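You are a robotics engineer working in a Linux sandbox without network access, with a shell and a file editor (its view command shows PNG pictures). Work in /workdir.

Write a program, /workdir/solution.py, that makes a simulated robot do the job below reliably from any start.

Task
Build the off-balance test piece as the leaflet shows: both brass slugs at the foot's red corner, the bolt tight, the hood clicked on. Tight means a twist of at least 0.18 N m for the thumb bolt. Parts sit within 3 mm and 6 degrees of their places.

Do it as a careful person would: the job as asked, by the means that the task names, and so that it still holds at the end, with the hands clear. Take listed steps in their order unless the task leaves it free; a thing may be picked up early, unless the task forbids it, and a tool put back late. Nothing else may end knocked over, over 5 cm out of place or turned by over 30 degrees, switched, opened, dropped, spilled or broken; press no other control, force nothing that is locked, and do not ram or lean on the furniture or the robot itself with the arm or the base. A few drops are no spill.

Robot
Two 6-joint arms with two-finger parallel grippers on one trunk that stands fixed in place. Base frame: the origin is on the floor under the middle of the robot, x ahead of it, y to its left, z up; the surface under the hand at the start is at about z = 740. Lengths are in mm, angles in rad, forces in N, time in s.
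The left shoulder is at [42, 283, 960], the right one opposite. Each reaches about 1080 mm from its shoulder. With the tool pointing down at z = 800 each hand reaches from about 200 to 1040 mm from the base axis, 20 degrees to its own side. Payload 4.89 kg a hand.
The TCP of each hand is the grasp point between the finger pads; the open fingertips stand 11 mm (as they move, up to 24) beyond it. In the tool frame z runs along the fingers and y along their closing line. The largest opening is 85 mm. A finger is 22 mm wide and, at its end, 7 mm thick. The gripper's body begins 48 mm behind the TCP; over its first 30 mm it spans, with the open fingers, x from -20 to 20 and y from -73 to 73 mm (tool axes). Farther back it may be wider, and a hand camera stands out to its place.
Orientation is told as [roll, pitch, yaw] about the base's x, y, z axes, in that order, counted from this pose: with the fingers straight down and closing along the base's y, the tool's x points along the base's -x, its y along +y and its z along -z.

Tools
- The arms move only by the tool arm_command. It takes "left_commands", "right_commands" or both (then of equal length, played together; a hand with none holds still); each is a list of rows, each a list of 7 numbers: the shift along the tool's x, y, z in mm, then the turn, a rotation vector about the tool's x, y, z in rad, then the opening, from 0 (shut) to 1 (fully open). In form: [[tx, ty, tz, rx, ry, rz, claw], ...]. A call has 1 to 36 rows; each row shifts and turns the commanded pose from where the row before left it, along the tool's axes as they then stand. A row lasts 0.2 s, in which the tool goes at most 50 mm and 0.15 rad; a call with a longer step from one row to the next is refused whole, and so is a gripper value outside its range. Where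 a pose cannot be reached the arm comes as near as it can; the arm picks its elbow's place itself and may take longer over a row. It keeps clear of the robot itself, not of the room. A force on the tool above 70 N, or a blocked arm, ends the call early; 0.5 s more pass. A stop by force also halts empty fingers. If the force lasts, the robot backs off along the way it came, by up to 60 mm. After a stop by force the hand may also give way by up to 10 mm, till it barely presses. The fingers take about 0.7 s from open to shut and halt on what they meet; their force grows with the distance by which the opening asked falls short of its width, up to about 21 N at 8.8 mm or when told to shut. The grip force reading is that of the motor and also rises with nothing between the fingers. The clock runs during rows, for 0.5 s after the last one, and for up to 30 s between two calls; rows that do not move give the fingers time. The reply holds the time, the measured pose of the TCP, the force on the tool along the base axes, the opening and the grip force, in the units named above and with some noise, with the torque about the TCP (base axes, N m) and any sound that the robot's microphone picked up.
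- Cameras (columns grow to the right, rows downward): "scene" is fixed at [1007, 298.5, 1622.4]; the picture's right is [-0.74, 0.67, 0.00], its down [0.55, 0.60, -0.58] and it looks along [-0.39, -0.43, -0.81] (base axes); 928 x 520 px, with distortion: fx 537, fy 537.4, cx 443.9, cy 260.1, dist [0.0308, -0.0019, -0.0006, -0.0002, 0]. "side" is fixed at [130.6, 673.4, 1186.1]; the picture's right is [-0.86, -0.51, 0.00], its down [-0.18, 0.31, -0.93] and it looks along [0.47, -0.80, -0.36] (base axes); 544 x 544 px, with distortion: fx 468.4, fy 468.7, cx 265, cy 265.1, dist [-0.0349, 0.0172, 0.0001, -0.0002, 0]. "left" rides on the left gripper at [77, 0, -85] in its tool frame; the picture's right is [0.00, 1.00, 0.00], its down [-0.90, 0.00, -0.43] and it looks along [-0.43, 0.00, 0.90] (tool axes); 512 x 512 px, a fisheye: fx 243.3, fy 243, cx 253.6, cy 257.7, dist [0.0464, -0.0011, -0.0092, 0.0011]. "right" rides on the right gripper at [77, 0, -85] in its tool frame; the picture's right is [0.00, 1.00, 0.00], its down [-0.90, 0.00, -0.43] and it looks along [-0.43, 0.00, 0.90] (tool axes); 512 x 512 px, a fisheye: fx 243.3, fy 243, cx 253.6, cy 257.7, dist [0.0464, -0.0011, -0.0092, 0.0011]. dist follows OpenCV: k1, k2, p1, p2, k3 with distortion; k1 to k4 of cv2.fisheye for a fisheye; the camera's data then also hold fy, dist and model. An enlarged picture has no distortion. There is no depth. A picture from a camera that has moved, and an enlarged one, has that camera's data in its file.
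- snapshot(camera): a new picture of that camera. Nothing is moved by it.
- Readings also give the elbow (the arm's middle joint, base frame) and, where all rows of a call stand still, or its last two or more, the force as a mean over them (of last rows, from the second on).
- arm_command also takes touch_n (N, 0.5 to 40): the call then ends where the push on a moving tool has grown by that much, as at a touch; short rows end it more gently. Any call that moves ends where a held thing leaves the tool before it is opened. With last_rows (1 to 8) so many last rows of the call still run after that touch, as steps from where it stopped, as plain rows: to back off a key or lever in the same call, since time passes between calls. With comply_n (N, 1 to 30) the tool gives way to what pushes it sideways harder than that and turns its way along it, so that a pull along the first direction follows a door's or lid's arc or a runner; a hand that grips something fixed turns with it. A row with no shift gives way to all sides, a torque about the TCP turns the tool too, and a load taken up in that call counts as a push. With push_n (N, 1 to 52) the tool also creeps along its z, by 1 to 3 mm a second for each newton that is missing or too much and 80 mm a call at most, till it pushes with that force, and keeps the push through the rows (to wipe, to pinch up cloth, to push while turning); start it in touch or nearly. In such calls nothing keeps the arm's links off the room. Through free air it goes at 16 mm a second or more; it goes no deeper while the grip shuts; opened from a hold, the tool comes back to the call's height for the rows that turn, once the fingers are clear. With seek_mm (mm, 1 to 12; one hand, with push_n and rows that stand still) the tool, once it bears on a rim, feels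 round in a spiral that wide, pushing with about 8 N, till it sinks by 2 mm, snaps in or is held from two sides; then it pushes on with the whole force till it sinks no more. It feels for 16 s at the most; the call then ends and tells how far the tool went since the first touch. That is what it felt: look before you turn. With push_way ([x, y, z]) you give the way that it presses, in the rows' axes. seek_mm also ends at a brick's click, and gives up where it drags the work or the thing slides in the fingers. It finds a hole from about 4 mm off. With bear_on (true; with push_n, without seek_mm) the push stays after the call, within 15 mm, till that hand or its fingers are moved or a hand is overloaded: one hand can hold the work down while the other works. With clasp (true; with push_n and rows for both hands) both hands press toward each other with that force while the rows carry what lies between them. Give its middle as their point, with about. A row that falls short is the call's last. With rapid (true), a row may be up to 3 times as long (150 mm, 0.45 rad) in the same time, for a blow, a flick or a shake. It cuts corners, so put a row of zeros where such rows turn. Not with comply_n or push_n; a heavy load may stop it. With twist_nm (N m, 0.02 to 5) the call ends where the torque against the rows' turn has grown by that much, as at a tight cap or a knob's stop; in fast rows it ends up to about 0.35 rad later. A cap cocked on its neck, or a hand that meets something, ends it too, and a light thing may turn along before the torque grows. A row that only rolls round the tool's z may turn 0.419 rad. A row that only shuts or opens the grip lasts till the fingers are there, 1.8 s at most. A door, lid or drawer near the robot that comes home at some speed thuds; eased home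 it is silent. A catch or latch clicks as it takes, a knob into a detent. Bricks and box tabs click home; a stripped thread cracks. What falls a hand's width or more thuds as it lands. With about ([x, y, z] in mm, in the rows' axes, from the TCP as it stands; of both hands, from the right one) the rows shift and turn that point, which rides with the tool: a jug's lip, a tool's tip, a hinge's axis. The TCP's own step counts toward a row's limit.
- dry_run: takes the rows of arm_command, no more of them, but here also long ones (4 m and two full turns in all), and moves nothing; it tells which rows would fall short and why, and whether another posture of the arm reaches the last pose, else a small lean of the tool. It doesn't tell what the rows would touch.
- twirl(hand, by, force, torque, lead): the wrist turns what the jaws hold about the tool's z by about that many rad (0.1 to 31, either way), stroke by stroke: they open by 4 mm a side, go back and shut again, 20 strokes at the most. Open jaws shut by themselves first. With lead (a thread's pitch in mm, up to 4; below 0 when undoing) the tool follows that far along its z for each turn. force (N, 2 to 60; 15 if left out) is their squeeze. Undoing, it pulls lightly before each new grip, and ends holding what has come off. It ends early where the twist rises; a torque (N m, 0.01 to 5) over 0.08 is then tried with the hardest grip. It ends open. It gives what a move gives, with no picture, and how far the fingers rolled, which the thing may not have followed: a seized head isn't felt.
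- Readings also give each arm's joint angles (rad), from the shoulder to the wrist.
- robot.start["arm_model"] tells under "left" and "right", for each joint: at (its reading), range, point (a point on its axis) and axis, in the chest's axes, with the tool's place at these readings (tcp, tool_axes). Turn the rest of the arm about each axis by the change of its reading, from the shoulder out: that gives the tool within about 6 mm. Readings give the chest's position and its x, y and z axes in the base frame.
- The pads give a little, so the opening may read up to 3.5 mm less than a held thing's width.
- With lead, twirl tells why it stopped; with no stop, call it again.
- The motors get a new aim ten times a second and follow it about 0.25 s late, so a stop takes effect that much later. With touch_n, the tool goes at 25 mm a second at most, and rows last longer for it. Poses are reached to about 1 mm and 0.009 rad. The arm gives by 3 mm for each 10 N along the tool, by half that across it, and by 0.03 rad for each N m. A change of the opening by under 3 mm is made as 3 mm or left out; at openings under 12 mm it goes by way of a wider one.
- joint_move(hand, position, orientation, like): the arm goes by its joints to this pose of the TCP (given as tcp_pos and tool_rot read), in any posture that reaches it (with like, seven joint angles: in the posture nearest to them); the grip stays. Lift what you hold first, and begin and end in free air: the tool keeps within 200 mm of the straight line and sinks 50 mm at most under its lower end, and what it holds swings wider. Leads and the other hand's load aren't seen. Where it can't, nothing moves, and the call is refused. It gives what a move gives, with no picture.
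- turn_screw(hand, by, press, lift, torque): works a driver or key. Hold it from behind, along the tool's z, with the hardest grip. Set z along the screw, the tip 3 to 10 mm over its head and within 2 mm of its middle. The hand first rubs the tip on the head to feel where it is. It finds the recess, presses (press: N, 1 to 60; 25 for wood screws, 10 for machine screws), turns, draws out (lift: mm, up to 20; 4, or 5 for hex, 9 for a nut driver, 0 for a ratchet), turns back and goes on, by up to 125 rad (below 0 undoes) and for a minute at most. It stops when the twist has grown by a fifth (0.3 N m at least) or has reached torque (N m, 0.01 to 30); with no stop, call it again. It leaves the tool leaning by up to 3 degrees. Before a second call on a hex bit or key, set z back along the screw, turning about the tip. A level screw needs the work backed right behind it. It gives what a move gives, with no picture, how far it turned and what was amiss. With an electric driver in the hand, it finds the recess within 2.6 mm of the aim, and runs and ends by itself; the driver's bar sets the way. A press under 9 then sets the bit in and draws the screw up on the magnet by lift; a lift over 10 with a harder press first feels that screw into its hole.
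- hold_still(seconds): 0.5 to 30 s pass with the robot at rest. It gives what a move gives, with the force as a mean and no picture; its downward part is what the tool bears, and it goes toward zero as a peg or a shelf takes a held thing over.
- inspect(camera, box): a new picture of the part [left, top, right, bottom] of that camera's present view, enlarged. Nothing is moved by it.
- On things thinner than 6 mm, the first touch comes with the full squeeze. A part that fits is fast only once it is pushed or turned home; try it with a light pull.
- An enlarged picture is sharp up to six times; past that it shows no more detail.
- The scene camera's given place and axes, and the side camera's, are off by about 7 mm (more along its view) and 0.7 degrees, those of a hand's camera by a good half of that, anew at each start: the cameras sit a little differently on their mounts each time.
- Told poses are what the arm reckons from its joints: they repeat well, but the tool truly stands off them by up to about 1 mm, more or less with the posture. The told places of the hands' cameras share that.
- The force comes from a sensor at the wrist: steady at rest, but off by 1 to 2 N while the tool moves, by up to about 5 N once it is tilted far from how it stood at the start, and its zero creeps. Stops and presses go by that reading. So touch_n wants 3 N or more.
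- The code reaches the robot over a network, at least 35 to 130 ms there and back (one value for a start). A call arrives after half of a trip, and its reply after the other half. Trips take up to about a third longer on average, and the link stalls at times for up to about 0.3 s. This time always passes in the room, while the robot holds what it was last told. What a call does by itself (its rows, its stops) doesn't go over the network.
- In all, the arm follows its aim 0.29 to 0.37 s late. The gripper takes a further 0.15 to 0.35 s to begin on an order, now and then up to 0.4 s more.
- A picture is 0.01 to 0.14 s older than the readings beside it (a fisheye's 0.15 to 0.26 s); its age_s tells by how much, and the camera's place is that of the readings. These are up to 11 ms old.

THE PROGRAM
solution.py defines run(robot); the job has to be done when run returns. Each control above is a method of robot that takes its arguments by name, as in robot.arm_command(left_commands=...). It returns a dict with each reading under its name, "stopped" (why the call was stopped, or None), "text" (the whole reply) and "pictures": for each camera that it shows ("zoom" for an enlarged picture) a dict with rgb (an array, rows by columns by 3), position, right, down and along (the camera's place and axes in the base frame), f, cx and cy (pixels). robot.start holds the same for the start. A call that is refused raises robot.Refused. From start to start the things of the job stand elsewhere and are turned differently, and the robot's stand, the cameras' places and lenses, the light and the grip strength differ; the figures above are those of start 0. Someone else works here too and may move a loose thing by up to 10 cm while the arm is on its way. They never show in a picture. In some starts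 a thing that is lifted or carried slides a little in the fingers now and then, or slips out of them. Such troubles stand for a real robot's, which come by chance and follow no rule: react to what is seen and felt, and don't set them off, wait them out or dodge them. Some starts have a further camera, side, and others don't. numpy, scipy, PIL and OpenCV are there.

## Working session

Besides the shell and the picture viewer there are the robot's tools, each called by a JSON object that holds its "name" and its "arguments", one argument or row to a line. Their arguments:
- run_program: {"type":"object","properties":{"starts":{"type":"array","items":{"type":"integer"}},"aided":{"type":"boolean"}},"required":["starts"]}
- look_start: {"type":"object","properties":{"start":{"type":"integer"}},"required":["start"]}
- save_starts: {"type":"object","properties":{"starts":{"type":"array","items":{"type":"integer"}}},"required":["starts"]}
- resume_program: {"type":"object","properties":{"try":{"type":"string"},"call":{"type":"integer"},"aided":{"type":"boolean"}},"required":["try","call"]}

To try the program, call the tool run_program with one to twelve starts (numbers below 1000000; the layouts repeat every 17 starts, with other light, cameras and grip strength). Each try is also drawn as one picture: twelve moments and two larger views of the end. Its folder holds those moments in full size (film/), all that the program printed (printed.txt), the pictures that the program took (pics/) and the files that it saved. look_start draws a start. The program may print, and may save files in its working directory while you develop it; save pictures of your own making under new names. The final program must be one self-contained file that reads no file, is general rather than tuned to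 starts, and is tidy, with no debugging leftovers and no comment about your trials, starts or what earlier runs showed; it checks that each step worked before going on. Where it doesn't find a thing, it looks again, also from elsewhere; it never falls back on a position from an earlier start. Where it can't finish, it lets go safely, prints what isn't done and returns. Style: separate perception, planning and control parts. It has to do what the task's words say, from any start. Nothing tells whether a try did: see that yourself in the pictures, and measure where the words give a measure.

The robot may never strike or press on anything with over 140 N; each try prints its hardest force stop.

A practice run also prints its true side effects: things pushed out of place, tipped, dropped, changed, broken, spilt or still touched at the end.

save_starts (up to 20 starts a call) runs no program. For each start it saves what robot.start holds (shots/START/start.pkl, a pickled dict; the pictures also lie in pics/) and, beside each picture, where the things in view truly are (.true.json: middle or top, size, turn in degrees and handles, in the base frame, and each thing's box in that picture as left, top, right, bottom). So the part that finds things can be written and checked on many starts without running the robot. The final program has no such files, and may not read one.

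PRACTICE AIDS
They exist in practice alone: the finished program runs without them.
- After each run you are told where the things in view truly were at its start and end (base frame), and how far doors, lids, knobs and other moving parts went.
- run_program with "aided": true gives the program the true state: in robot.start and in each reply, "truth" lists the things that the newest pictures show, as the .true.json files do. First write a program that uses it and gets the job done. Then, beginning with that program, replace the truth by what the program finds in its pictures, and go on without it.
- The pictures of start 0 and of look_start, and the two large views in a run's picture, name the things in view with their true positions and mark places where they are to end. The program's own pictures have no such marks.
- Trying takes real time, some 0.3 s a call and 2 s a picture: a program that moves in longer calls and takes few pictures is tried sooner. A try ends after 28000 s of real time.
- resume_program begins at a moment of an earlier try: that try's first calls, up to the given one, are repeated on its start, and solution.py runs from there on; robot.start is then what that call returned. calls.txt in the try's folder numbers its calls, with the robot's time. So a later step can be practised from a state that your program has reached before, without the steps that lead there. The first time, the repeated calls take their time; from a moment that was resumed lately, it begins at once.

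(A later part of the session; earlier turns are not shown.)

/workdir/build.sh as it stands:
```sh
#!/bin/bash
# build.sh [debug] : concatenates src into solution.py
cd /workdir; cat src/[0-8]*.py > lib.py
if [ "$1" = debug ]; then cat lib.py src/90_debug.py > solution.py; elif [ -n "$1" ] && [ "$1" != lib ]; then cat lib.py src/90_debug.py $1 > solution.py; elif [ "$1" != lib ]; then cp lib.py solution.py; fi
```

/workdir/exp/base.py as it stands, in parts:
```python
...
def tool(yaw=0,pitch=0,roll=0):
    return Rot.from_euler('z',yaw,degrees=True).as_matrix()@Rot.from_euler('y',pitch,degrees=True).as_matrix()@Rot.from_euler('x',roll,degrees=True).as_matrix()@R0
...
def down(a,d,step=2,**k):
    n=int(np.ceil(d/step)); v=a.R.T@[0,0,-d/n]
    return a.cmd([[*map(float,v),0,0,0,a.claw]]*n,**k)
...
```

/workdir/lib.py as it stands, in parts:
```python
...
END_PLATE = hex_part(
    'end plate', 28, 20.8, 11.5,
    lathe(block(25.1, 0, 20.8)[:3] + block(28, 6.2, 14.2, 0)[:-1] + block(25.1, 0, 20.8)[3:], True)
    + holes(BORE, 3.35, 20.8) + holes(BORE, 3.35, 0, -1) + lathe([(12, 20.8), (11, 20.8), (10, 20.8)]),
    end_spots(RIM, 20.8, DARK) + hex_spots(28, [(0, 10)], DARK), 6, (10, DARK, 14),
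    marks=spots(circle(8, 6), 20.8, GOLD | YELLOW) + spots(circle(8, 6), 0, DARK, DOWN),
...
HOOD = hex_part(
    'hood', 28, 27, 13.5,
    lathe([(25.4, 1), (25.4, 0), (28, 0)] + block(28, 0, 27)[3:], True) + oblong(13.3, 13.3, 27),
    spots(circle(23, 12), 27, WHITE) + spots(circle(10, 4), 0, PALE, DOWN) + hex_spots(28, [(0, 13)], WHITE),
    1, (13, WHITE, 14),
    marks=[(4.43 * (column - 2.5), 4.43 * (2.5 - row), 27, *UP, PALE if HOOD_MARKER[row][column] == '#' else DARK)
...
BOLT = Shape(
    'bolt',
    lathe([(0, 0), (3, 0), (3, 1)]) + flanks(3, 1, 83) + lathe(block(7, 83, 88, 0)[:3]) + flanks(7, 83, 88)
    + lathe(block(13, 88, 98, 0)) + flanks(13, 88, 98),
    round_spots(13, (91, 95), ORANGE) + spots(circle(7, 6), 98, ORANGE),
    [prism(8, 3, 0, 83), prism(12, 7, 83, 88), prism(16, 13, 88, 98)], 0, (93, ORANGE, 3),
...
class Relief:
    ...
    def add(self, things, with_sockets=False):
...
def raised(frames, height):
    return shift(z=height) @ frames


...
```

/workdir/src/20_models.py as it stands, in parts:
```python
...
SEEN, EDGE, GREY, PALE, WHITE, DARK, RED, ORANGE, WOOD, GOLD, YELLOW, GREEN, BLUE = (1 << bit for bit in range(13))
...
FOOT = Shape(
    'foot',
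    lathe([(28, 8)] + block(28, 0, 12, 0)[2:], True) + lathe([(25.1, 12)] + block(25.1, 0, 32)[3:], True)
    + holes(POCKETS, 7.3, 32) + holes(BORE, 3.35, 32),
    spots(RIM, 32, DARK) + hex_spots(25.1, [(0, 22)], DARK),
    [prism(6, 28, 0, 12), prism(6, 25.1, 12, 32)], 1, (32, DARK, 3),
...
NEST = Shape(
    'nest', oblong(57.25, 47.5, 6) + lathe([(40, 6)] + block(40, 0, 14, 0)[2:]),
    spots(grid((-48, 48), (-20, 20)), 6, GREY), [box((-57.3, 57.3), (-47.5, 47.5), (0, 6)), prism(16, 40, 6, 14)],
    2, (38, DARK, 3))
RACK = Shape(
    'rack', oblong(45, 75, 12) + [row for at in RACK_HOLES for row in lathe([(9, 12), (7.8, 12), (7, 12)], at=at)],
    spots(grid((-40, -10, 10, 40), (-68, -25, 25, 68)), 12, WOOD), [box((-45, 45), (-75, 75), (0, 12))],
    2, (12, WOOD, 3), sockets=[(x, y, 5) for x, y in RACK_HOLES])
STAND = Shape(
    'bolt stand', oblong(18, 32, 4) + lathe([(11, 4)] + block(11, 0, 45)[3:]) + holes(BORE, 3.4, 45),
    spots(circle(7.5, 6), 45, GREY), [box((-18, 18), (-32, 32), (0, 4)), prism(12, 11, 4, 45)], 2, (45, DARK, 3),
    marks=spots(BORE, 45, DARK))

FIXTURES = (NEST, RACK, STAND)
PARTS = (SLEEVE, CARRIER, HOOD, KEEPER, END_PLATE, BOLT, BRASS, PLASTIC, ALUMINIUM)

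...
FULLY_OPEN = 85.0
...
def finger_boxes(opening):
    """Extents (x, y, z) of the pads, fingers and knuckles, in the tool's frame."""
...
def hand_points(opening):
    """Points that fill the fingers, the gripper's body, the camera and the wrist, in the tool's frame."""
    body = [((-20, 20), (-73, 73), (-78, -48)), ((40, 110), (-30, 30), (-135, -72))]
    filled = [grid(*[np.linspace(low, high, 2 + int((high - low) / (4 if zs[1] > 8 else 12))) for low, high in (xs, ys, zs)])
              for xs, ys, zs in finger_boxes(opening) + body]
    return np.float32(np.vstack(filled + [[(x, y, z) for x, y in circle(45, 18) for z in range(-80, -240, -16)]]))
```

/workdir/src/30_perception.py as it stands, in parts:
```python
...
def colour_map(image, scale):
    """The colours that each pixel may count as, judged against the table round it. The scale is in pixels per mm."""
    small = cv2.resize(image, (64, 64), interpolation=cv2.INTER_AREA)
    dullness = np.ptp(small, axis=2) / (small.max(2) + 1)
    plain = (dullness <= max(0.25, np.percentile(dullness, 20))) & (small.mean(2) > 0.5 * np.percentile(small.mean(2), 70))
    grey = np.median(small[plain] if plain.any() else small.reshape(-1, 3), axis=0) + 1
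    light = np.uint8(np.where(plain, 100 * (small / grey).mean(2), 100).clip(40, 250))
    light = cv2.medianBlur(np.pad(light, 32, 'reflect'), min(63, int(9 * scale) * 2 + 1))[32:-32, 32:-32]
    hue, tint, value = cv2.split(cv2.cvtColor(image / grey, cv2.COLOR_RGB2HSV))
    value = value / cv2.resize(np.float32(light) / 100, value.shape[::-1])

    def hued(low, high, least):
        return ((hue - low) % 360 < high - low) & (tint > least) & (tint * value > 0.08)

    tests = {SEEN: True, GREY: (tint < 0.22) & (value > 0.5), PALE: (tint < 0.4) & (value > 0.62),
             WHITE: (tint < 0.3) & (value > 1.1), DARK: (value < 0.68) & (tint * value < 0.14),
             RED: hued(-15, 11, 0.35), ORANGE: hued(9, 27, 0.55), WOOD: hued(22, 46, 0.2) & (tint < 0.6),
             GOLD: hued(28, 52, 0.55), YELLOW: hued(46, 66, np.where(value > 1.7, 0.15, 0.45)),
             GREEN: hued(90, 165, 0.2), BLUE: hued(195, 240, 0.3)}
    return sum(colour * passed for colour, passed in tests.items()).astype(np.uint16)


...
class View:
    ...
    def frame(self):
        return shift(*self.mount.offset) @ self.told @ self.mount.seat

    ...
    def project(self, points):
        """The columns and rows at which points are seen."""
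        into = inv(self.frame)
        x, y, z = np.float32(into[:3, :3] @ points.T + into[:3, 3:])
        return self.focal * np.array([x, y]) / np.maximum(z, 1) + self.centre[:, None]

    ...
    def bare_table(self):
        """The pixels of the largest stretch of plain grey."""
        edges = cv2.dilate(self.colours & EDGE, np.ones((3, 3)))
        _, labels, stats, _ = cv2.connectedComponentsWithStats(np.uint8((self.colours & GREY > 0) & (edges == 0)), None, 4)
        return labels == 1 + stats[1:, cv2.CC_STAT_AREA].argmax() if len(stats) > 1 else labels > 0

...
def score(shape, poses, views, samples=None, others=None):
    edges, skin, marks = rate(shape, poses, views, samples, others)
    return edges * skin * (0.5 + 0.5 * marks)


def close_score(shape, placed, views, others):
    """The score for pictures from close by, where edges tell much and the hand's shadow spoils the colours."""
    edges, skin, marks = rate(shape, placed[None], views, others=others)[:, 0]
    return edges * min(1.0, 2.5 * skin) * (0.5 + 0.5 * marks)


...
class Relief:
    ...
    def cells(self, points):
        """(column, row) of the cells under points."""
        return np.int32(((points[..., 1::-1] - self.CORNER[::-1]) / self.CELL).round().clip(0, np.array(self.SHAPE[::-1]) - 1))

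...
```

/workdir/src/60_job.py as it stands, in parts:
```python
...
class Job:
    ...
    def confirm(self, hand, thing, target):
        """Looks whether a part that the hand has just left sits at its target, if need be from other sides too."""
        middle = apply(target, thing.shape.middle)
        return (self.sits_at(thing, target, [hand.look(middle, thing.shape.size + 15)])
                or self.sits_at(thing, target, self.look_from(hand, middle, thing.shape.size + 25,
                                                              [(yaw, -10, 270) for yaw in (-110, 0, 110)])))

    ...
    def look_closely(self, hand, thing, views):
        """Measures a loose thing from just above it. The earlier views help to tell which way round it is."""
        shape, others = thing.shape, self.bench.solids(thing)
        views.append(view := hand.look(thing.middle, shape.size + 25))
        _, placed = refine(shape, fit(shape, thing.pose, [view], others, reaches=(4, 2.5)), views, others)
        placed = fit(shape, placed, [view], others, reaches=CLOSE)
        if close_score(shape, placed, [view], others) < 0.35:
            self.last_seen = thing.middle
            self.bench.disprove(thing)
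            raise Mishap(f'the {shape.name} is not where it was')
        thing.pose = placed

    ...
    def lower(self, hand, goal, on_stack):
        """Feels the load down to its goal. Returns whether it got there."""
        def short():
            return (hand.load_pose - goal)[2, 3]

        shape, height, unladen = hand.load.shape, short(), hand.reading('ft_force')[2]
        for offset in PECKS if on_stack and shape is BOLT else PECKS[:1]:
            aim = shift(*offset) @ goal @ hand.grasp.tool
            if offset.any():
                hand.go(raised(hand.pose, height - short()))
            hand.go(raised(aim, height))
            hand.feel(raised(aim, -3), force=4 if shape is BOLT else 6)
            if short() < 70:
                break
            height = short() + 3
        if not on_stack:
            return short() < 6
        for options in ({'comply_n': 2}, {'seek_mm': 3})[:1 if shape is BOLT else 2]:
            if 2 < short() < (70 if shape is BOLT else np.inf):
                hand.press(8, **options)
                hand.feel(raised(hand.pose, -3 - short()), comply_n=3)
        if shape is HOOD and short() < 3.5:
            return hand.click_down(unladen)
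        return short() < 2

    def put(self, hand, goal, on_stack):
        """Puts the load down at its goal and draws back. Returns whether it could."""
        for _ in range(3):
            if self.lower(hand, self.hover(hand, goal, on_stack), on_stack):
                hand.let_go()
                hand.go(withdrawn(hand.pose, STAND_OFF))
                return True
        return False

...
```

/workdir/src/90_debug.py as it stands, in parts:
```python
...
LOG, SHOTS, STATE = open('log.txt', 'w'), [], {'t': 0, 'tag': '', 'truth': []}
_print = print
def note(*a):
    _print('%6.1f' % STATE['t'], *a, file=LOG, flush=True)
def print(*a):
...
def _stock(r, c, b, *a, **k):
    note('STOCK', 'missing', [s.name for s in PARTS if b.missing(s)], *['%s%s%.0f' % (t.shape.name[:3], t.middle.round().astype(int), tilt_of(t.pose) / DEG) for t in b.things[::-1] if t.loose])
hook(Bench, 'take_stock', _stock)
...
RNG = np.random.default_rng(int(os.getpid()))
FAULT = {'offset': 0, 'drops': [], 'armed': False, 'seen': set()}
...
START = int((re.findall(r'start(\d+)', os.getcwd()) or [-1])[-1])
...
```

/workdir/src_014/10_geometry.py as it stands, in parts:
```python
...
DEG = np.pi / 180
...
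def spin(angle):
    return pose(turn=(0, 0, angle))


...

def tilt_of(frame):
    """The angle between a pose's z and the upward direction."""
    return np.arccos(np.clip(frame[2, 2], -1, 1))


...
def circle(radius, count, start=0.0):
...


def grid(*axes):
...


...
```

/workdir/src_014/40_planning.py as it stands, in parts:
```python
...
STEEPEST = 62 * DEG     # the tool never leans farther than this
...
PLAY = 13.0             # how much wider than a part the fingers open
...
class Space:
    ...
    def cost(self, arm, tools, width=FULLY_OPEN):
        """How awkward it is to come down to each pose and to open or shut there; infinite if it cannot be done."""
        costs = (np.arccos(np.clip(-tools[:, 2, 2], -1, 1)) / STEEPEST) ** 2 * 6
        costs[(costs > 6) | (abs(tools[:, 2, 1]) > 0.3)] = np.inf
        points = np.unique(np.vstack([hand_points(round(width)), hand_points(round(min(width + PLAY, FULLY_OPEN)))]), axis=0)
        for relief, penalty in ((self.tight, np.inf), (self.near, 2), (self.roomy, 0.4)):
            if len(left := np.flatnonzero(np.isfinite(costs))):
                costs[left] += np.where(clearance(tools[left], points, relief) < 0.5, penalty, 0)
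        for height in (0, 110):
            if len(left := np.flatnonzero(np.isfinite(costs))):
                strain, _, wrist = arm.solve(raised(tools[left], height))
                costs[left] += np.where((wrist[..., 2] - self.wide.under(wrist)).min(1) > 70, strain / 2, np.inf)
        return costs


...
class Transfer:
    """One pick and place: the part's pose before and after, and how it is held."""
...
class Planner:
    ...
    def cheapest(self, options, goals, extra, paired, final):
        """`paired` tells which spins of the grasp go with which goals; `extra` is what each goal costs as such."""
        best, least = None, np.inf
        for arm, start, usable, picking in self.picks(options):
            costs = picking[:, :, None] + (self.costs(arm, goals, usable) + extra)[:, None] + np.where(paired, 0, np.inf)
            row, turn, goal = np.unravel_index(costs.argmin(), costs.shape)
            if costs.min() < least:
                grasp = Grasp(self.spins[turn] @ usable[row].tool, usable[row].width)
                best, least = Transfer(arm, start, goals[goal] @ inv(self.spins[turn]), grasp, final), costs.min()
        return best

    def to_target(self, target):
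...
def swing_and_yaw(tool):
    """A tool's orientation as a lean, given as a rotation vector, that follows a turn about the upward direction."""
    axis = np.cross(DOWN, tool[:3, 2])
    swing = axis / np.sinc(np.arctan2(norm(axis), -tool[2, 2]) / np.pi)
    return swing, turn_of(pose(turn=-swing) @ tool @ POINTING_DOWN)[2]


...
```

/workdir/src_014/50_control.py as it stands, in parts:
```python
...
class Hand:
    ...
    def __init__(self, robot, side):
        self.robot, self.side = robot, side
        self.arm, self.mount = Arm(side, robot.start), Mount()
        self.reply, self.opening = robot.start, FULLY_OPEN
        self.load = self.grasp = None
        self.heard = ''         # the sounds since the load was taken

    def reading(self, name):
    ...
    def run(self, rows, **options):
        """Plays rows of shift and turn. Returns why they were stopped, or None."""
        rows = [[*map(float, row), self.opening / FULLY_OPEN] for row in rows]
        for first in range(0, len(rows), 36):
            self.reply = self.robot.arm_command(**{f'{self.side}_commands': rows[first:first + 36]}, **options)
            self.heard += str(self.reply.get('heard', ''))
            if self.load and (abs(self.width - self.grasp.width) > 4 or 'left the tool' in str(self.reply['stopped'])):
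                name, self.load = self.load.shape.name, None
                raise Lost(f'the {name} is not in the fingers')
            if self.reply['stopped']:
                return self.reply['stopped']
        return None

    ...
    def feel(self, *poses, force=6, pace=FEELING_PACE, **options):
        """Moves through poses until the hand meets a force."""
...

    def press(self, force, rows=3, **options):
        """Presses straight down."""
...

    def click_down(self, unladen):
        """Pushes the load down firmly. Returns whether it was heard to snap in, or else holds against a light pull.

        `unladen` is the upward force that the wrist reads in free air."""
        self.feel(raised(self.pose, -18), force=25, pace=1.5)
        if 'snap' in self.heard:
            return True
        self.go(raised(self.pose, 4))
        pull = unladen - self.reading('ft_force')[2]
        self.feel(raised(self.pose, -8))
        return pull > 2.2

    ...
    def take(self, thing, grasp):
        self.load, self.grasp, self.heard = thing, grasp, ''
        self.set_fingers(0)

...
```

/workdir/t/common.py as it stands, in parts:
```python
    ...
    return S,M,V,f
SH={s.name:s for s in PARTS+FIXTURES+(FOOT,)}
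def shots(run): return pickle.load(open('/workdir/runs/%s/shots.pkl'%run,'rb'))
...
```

View /workdir/pics/m.png

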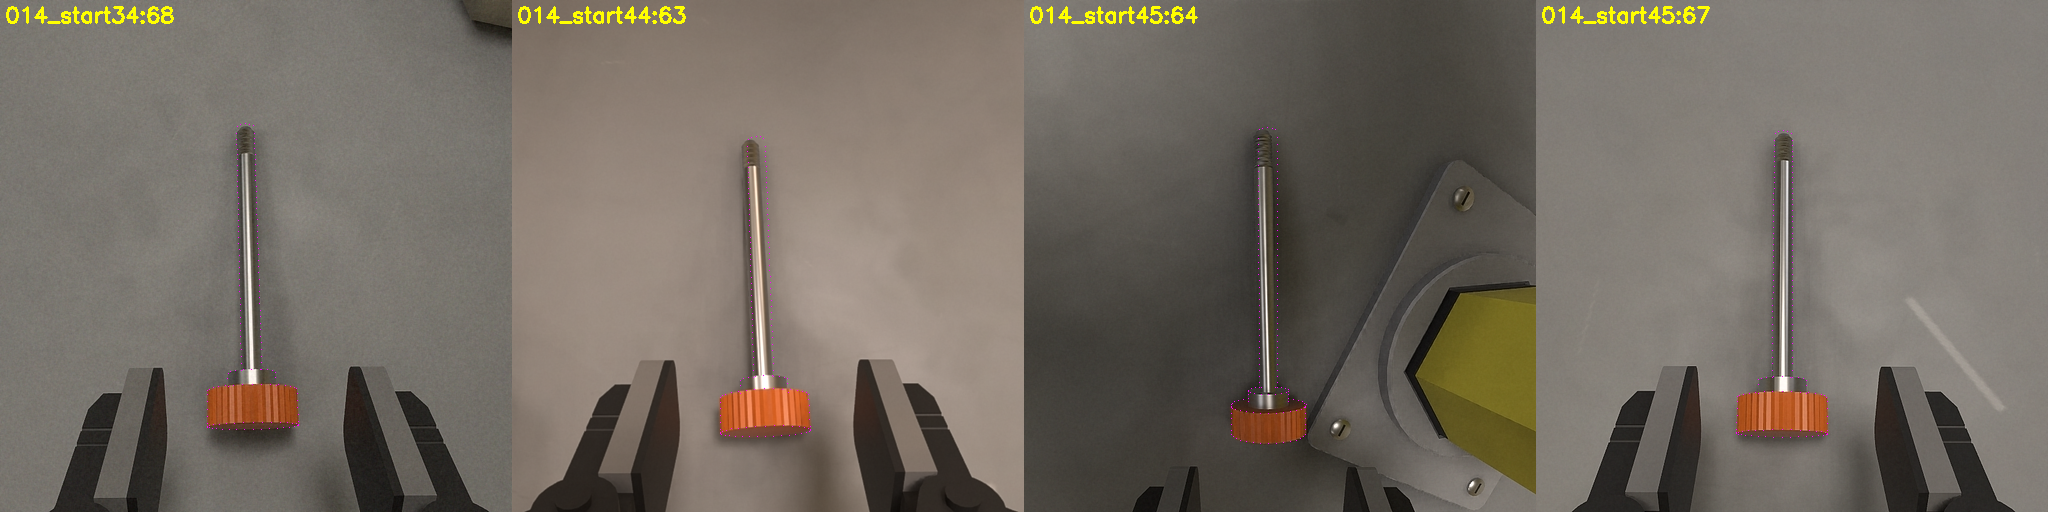

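```bash
cd /workdir && python3 - <<'EOF'
p='src/60_job.py'; s=open(p).read()
s=s.replace("if close_score(shape, placed, [view], others) < 0.35:","if close_score(shape, placed, [view], others) < (0.18 if shape is BOLT else 0.35):     # its shank is a mirror")
old=s[s.index("        for options in ({'comply_n'"):s.index("    def put(self")]
new='''        slack = 3.3 if shape in (END_PLATE, HOOD) else 5        # about half of the shortest way that parts can jam by
        if 2 < short() < (70 if shape is BOLT else np.inf):
            hand.press(8, comply_n=2)
            hand.feel(raised(hand.pose, -3 - short()), comply_n=3)
        if short() > slack and shape is not BOLT and not hand.snapped:
            hand.press(8, seek_mm=3)
            hand.feel(raised(hand.pose, -3 - short()), comply_n=3)
        if shape is HOOD and (short() < slack or hand.snapped):
            return hand.click_down(unladen)
        return short() < slack

'''
s=s.replace(old,new)
open(p,'w').write(s)
p='src/50_control.py'; s=open(p).read()
s=s.replace("        self.heard = ''         # the sounds since the load was taken\n","        self.snapped = False    # whether the load has been heard to snap in\n")
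s=s.replace("self.heard += str(self.reply.get('heard', ''))","self.snapped |= 'snap' in str(self.reply.get('heard'))")
s=s.replace("if 'snap' in self.heard:","if self.snapped:").replace("self.load, self.grasp, self.heard = thing, grasp, ''","self.load, self.grasp, self.snapped = thing, grasp, False")
open(p,'w').write(s)
EOF
grep -h -o "heard[^]]*" runs/01[2-4]_start*/log.txt | sort | uniq -c | sort -rn | head -20; grep -h -B3 -A3 "snap" runs/014_start4[12]/log.txt | cut -c1-200; ls runs/014_start41 | head -20; head -c 600 runs/014_start41/printed.txt
```

```text
     10 heard: snap'
 615.6 GOAL [ 0.1 -0.1 -0.  -0.   0.  -2. ]
 617.3     r 3  [645.8 -99.4 915.1] F [0.4, 0.3, -0.1] Tz 0.03 w 56.2  
 621.3     r 16 {'touch_n': 6} [645.3 -98.7 879.4] F [-0.4, 1.7, 0.9] Tz 0.02 w 56.2 row 16 (right TOUCH 
 624.2     r 13 {'touch_n': 25} [645.8 -98.5 878.3] F [-2.2, 1.6, 2.2] Tz 0.03 w 56.2 row 11 (right TOUCH ['heard: snap']
 624.2 LOWER True [-0.5  1.1 -0.6  0.5  0.3  0.2]
 625.6     r 1  [ 645.9 -100.2  877.1] F [0.2, 0.7, 0.0] Tz 0.01 w 68.8  
 627.0     r 3  [ 645.9 -100.2  922.6] F [0.6, 0.5, 0.2] Tz 0.0 w 68.8  
--
 564.4     r 3  [593.3   0.6 915.9] F [0.7, 0.0, -0.1] Tz -0.01 w 56.0  
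 568.2     r 17 {'touch_n': 6} [594.3   0.1 883. ] F [1.5, -0.2, -0.2] Tz -0.01 w 56.0 row 17 (right TOUCH 
 569.5     r 3 {'push_n': 8, 'comply_n': 2} [594.4   0.2 879.9] F [2.1, -2.1, 9.0] Tz 0.02 w 56.0  
 570.6     r 2 {'touch_n': 6, 'comply_n': 3} [594.8   0.1 878.8] F [1.4, -0.3, 2.1] Tz 0.02 w 56.0 row 2 (right TOUCH ['heard: snap']
 573.3     r 13 {'touch_n': 25} [595.1   0.1 878.8] F [0.3, -0.4, 1.2] Tz 0.03 w 56.0 row 11 (right TOUCH 
 573.3 LOWER True [ 1.3 -0.5  0.5 -0.  -0.  -0. ]
 574.5     r 1  [595.1   0.1 878.7] F [0.5, -0.1, 0.2] Tz 0.01 w 68.9  
calls.txt
film
film.png
log.txt
pics
printed.txt
shots.pkl
solution.py
632 The test piece is built.
```

```bash
cd /workdir; ls; ls runs | tr '\n' ' '; df -h . | tail -1
```

```text
build.sh
exp
lib.py
mont.py
pics
runs
shots
shots.sh
solution.py
src
src_014
start0
t
tools_truth.py
002_start15 003_start0 004_start0 005_start0 006_start0 007_start0 008_start18 008_start19 008_start20 008_start23 008_start29 008_start31 009_start21 009_start22 009_start24 009_start25 009_start26 009_start27 009_start28 009_start30 009_start32 009_start33 009_start34 009_start46 010_start0 010_start20 010_start29 011_start35 011_start36 011_start37 011_start38 011_start40 011_start63 012_start40 013_start40 014_start34 014_start39 014_start41 014_start42 014_start43 014_start44 014_start45 014_start47 014_start48 014_start49 014_start50 014_start52 /dev/vda        252G  3.5G   78G   5% /
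```

```bash
cd /workdir && ./build.sh lib && awk 'length>120{print FILENAME": "FNR": "$0}' src/[0-8]*.py; python3 -m pyflakes lib.py 2>&1 | head; python3 - <<'EOF'
import re,ast
s=open('/workdir/lib.py').read(); t=ast.parse(s)
names=set()
for n in ast.walk(t):
    if isinstance(n,(ast.FunctionDef,ast.ClassDef)): names.add(n.name)
for n in t.body:
    if isinstance(n,ast.Assign):
        for x in ast.walk(n.targets[0]):
            if isinstance(x,ast.Name): names.add(x.id)
    if isinstance(n,(ast.Import,ast.ImportFrom)):
        for a in n.names: names.add(a.asname or a.name)
print([n for n in names if len(re.findall(r'\b'+n+r'\b',s))<2])
EOF
```

```text
src/20_models.py: 243:     filled = [grid(*[np.linspace(low, high, 2 + int((high - low) / (4 if zs[1] > 8 else 12))) for low, high in (xs, ys, zs)])
src/30_perception.py: 24:     plain = (dullness <= max(0.25, np.percentile(dullness, 20))) & (small.mean(2) > 0.5 * np.percentile(small.mean(2), 70))
src/30_perception.py: 109:             cv2.fillConvexPoly(mask, cv2.convexHull(np.int32(self.project(solid.corners).T.clip(-9000, 9000).copy())), 1)
src/30_perception.py: 115:         _, labels, stats, _ = cv2.connectedComponentsWithStats(np.uint8((self.colours & GREY > 0) & (edges == 0)), None, 4)
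src/30_perception.py: 185:         keep = (norm(runs, axis=1) > 0.25) & (pixels > 4).all(1) & (pixels < np.array(self.colours.shape[::-1]) - 5).all(1)
src/30_perception.py: 296:         return np.int32(((points[..., 1::-1] - self.CORNER[::-1]) / self.CELL).round().clip(0, np.array(self.SHAPE[::-1]) - 1))
src/40_planning.py: 93:         points = np.unique(np.vstack([hand_points(round(width)), hand_points(round(min(width + PLAY, FULLY_OPEN)))]), axis=0)
src/40_planning.py: 188:             costs = picking[:, :, None] + (self.costs(arm, goals, usable) + extra)[:, None] + np.where(paired, 0, np.inf)
src/60_job.py: 102:         foot = max((foot @ spin(k * 60 * DEG) for k in range(6)), key=lambda turned: score(FOOT, turned[None], close)[0])
src/60_job.py: 252:         if transfer.final and norm((self.last_seen - target[:3, 3])[:2]) < 60 and self.confirm(hand, thing, transfer.goal):
python3.13: No module named pyflakes
['FIXTURES', 'tilt_of', '__post_init__']
```

```bash
cd /workdir && python3 - <<'EOF'
def edit(p,pairs):
    s=open(p).read()
    for a,b in pairs:
        assert s.count(a)==1,(p,a,s.count(a))
        s=s.replace(a,b)
    open(p,'w').write(s)
edit('src/10_geometry.py',[('''def tilt_of(frame):
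    """The angle between a pose's z and the upward direction."""
    return np.arccos(np.clip(frame[2, 2], -1, 1))
''','''def tilt_of(tools):
    """How far tools lean from pointing straight down."""
    return np.arccos(np.clip(-tools[..., 2, 2], -1, 1))
''')])
edit('src/20_models.py',[("FIXTURES = (NEST, RACK, STAND)\n",""),
('''    filled = [grid(*[np.linspace(low, high, 2 + int((high - low) / (4 if zs[1] > 8 else 12))) for low, high in (xs, ys, zs)])
              for xs, ys, zs in finger_boxes(opening) + body]
    return np.float32(np.vstack(filled + [[(x, y, z) for x, y in circle(45, 18) for z in range(-80, -240, -16)]]))
''','''    points = [[(x, y, z) for x, y in circle(45, 18) for z in range(-80, -240, -16)]]
    for xs, ys, zs in finger_boxes(opening) + body:
        pitch = 4 if zs[1] > 8 else 12
        points.append(grid(*[np.linspace(low, high, 2 + int((high - low) / pitch)) for low, high in (xs, ys, zs)]))
    return np.float32(np.vstack(points))
''')])
edit('src/30_perception.py',[
('''    dullness = np.ptp(small, axis=2) / (small.max(2) + 1)
    plain = (dullness <= max(0.25, np.percentile(dullness, 20))) & (small.mean(2) > 0.5 * np.percentile(small.mean(2), 70))
''','''    tinge, brightness = np.ptp(small, axis=2) / (small.max(2) + 1), small.mean(2)
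    plain = (tinge <= max(0.25, np.percentile(tinge, 20))) & (brightness > 0.5 * np.percentile(brightness, 70))
'''),
('''            cv2.fillConvexPoly(mask, cv2.convexHull(np.int32(self.project(solid.corners).T.clip(-9000, 9000).copy())), 1)
''','''            corners = np.int32(self.project(solid.corners).T.clip(-9000, 9000).copy())
            cv2.fillConvexPoly(mask, cv2.convexHull(corners), 1)
'''),
('''        edges = cv2.dilate(self.colours & EDGE, np.ones((3, 3)))
        _, labels, stats, _ = cv2.connectedComponentsWithStats(np.uint8((self.colours & GREY > 0) & (edges == 0)), None, 4)
''','''        plain = (self.colours & GREY > 0) & (cv2.dilate(self.colours & EDGE, np.ones((3, 3))) == 0)
        _, labels, stats, _ = cv2.connectedComponentsWithStats(np.uint8(plain), None, 4)
'''),
('''        keep = (norm(runs, axis=1) > 0.25) & (pixels > 4).all(1) & (pixels < np.array(self.colours.shape[::-1]) - 5).all(1)
''','''        inside = (pixels > 4) & (pixels < np.array(self.colours.shape[::-1]) - 5)
        keep = inside.all(1) & (norm(runs, axis=1) > 0.25)
'''),
('''        return np.int32(((points[..., 1::-1] - self.CORNER[::-1]) / self.CELL).round().clip(0, np.array(self.SHAPE[::-1]) - 1))
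''','''        cells = (points[..., 1::-1] - self.CORNER[::-1]) / self.CELL
        return np.int32(cells.round().clip(0, np.array(self.SHAPE[::-1]) - 1))
''')])
edit('src/40_planning.py',[
("        costs = (np.arccos(np.clip(-tools[:, 2, 2], -1, 1)) / STEEPEST) ** 2 * 6\n","        costs = 6 * (tilt_of(tools) / STEEPEST) ** 2\n"),
('''        points = np.unique(np.vstack([hand_points(round(width)), hand_points(round(min(width + PLAY, FULLY_OPEN)))]), axis=0)
''','''        openings = (width, min(width + PLAY, FULLY_OPEN))
        points = np.unique(np.vstack([hand_points(round(opening)) for opening in openings]), axis=0)
'''),
('''        best, least = None, np.inf
''','''        transfer, least = None, np.inf
'''),
('''            costs = picking[:, :, None] + (self.costs(arm, goals, usable) + extra)[:, None] + np.where(paired, 0, np.inf)
''','''            putting = self.costs(arm, goals, usable) + extra
            costs = picking[:, :, None] + putting[:, None] + np.where(paired, 0, np.inf)
'''),
('''                best, least = Transfer(arm, start, goals[goal] @ inv(self.spins[turn]), grasp, final), costs.min()
        return best
''','''                transfer, least = Transfer(arm, start, goals[goal] @ inv(self.spins[turn]), grasp, final), costs.min()
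        return transfer
'''),
("np.arctan2(norm(axis), -tool[2, 2]) / np.pi","tilt_of(tool) / np.pi")])
edit('src/60_job.py',[
('''        foot = max((foot @ spin(k * 60 * DEG) for k in range(6)), key=lambda turned: score(FOOT, turned[None], close)[0])
''','''        turns = np.array([foot @ spin(k * 60 * DEG) for k in range(6)])
        foot = turns[score(FOOT, turns, close).argmax()]
'''),
('''        if transfer.final and norm((self.last_seen - target[:3, 3])[:2]) < 60 and self.confirm(hand, thing, transfer.goal):
''','''        over_target = norm((self.last_seen - target[:3, 3])[:2]) < 60
        if transfer.final and over_target and self.confirm(hand, thing, transfer.goal):
''')])
edit('src/90_debug.py',[("_print = print\n","_print = print\ndef tilt_up(frame): return np.arccos(np.clip(frame[2, 2], -1, 1))\n")])
s=open('src/90_debug.py').read().replace('tilt_of(','tilt_up('); open('src/90_debug.py','w').write(s)
s=open('t/common.py').read().replace("PARTS+FIXTURES+(FOOT,)","PARTS+(NEST,RACK,STAND,FOOT)")+"def tilt_of(frame): return np.arccos(np.clip(frame[2, 2], -1, 1))\n"; open('t/common.py','w').write(s)
EOF
./build.sh lib; awk 'length>120{print FILENAME": "FNR": "$0}' src/[0-8]*.py; python3 t/a3.py 0 2 | tail -18; cat > exp/fault1.py <<'EOF'
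FAULT.update({51: dict(drops=['car', 'kee', 'hoo']), 53: dict(drops=['end', 'hoo', 'hoo']), 54: dict(drops=['kee', 'kee', 'sle']), 55: dict(drops=['car', 'car', 'end']),
  56: dict(offset=2.0), 57: dict(offset=3.0), 58: dict(drops=['bra', 'alu', 'gre', 'bol']), 59: dict(drops=['alu', 'alu', 'bra', 'gre', 'gre']),
  60: dict(drops=['end', 'end', 'bol', 'hoo']), 61: dict(drops=['car', 'kee', 'sle', 'end']), 49: {}, 62: dict(offset=1.5, drops=['hoo'])}.get(START, {}))
note('FAULT', START, os.getcwd(), FAULT)
EOF
./build.sh exp/fault1.py; python3 -c "import ast;ast.parse(open('/workdir/solution.py').read())"; head -3 runs/014_start41/log.txt
```

```text
  false 19 aluminium slug 0.29 [ 532.55 -162.48  781.62] tilt 90
time 13.8 {'rack': 0.8, 'bolt s': 0.8, 'sleeve': 1.8, 'carrie': 0.6, 'hood': 0.7, 'keeper': 1.1, 'end pl': 1.7, 'bolt': 1.0, 'brass ': 1.3, 'green ': 1.0, 'alumin': 2.3}
sleeve                 n   2 score min 0.52 med 0.59 max 0.66  err med 0.65 max 1.00
carrier false          n   1 score min 0.07 med 0.07 max 0.07  err med 0.00 max 0.00
carrier                n   2 score min 0.52 med 0.52 max 0.53  err med 0.61 max 1.12
hood                   n   2 score min 0.59 med 0.59 max 0.60  err med 0.39 max 0.67
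keeper false           n   3 score min 0.03 med 0.08 max 0.12  err med 0.00 max 0.00
keeper                 n   2 score min 0.47 med 0.51 max 0.55  err med 0.49 max 0.75
end plate false        n   4 score min 0.09 med 0.16 max 0.32  err med 0.00 max 0.00
end plate              n   2 score min 0.55 med 0.55 max 0.55  err med 0.86 max 0.94
bolt false             n   4 score min 0.09 med 0.13 max 0.17  err med 0.00 max 0.00
bolt                   n   2 score min 0.42 med 0.47 max 0.52  err med 1.70 max 2.31
brass slug false       n   5 score min 0.04 med 0.04 max 0.04  err med 0.00 max 0.00
brass slug             n   4 score min 0.39 med 0.46 max 0.53  err med 0.58 max 1.17
green slug             n   4 score min 0.41 med 0.59 max 0.62  err med 0.61 max 1.09
aluminium slug false   n  19 score min 0.14 med 0.24 max 0.33  err med 0.00 max 0.00
aluminium slug         n   4 score min 0.41 med 0.47 max 0.55  err med 0.70 max 1.37
green slug false       n   1 score min 0.02 med 0.02 max 0.02  err med 0.00 max 0.00
   1.7     l 1  [ 521.9  204.4 1019.3] F [-0.1, 0.1, -0.2] Tz 0.0 w 85.3  
   5.4     r 14  [ 450.  -550.1 1049.4] F [0.6, -0.3, -0.2] Tz 0.03 w 85.3  
   8.4     l 11  [ 470.3  389.2 1049.7] F [-0.1, -0.2, -0.3] Tz -0.02 w 85.3  
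```

```bash
cd /workdir && cat > exp/fault1.py <<'EOF'
CASES = {51: dict(drops=['car', 'kee', 'hoo']), 53: dict(drops=['end', 'hoo', 'hoo']), 54: dict(drops=['kee', 'kee', 'sle']), 55: dict(drops=['car', 'car', 'end']),
  56: dict(offset=2.0), 57: dict(offset=3.0), 58: dict(drops=['bra', 'alu', 'gre', 'bol']), 59: dict(drops=['alu', 'alu', 'bra', 'gre', 'gre']),
  60: dict(drops=['end', 'end', 'bol', 'hoo']), 61: dict(drops=['car', 'kee', 'sle', 'end']), 49: {}, 62: dict(offset=1.5, drops=['hoo'])}
FAULT.update(CASES.get(START, list(CASES.values())[int(RNG.integers(12))]))
note('FAULT', START, os.getcwd(), FAULT)
EOF
./build.sh exp/fault1.py
```

```text
(no output)
```

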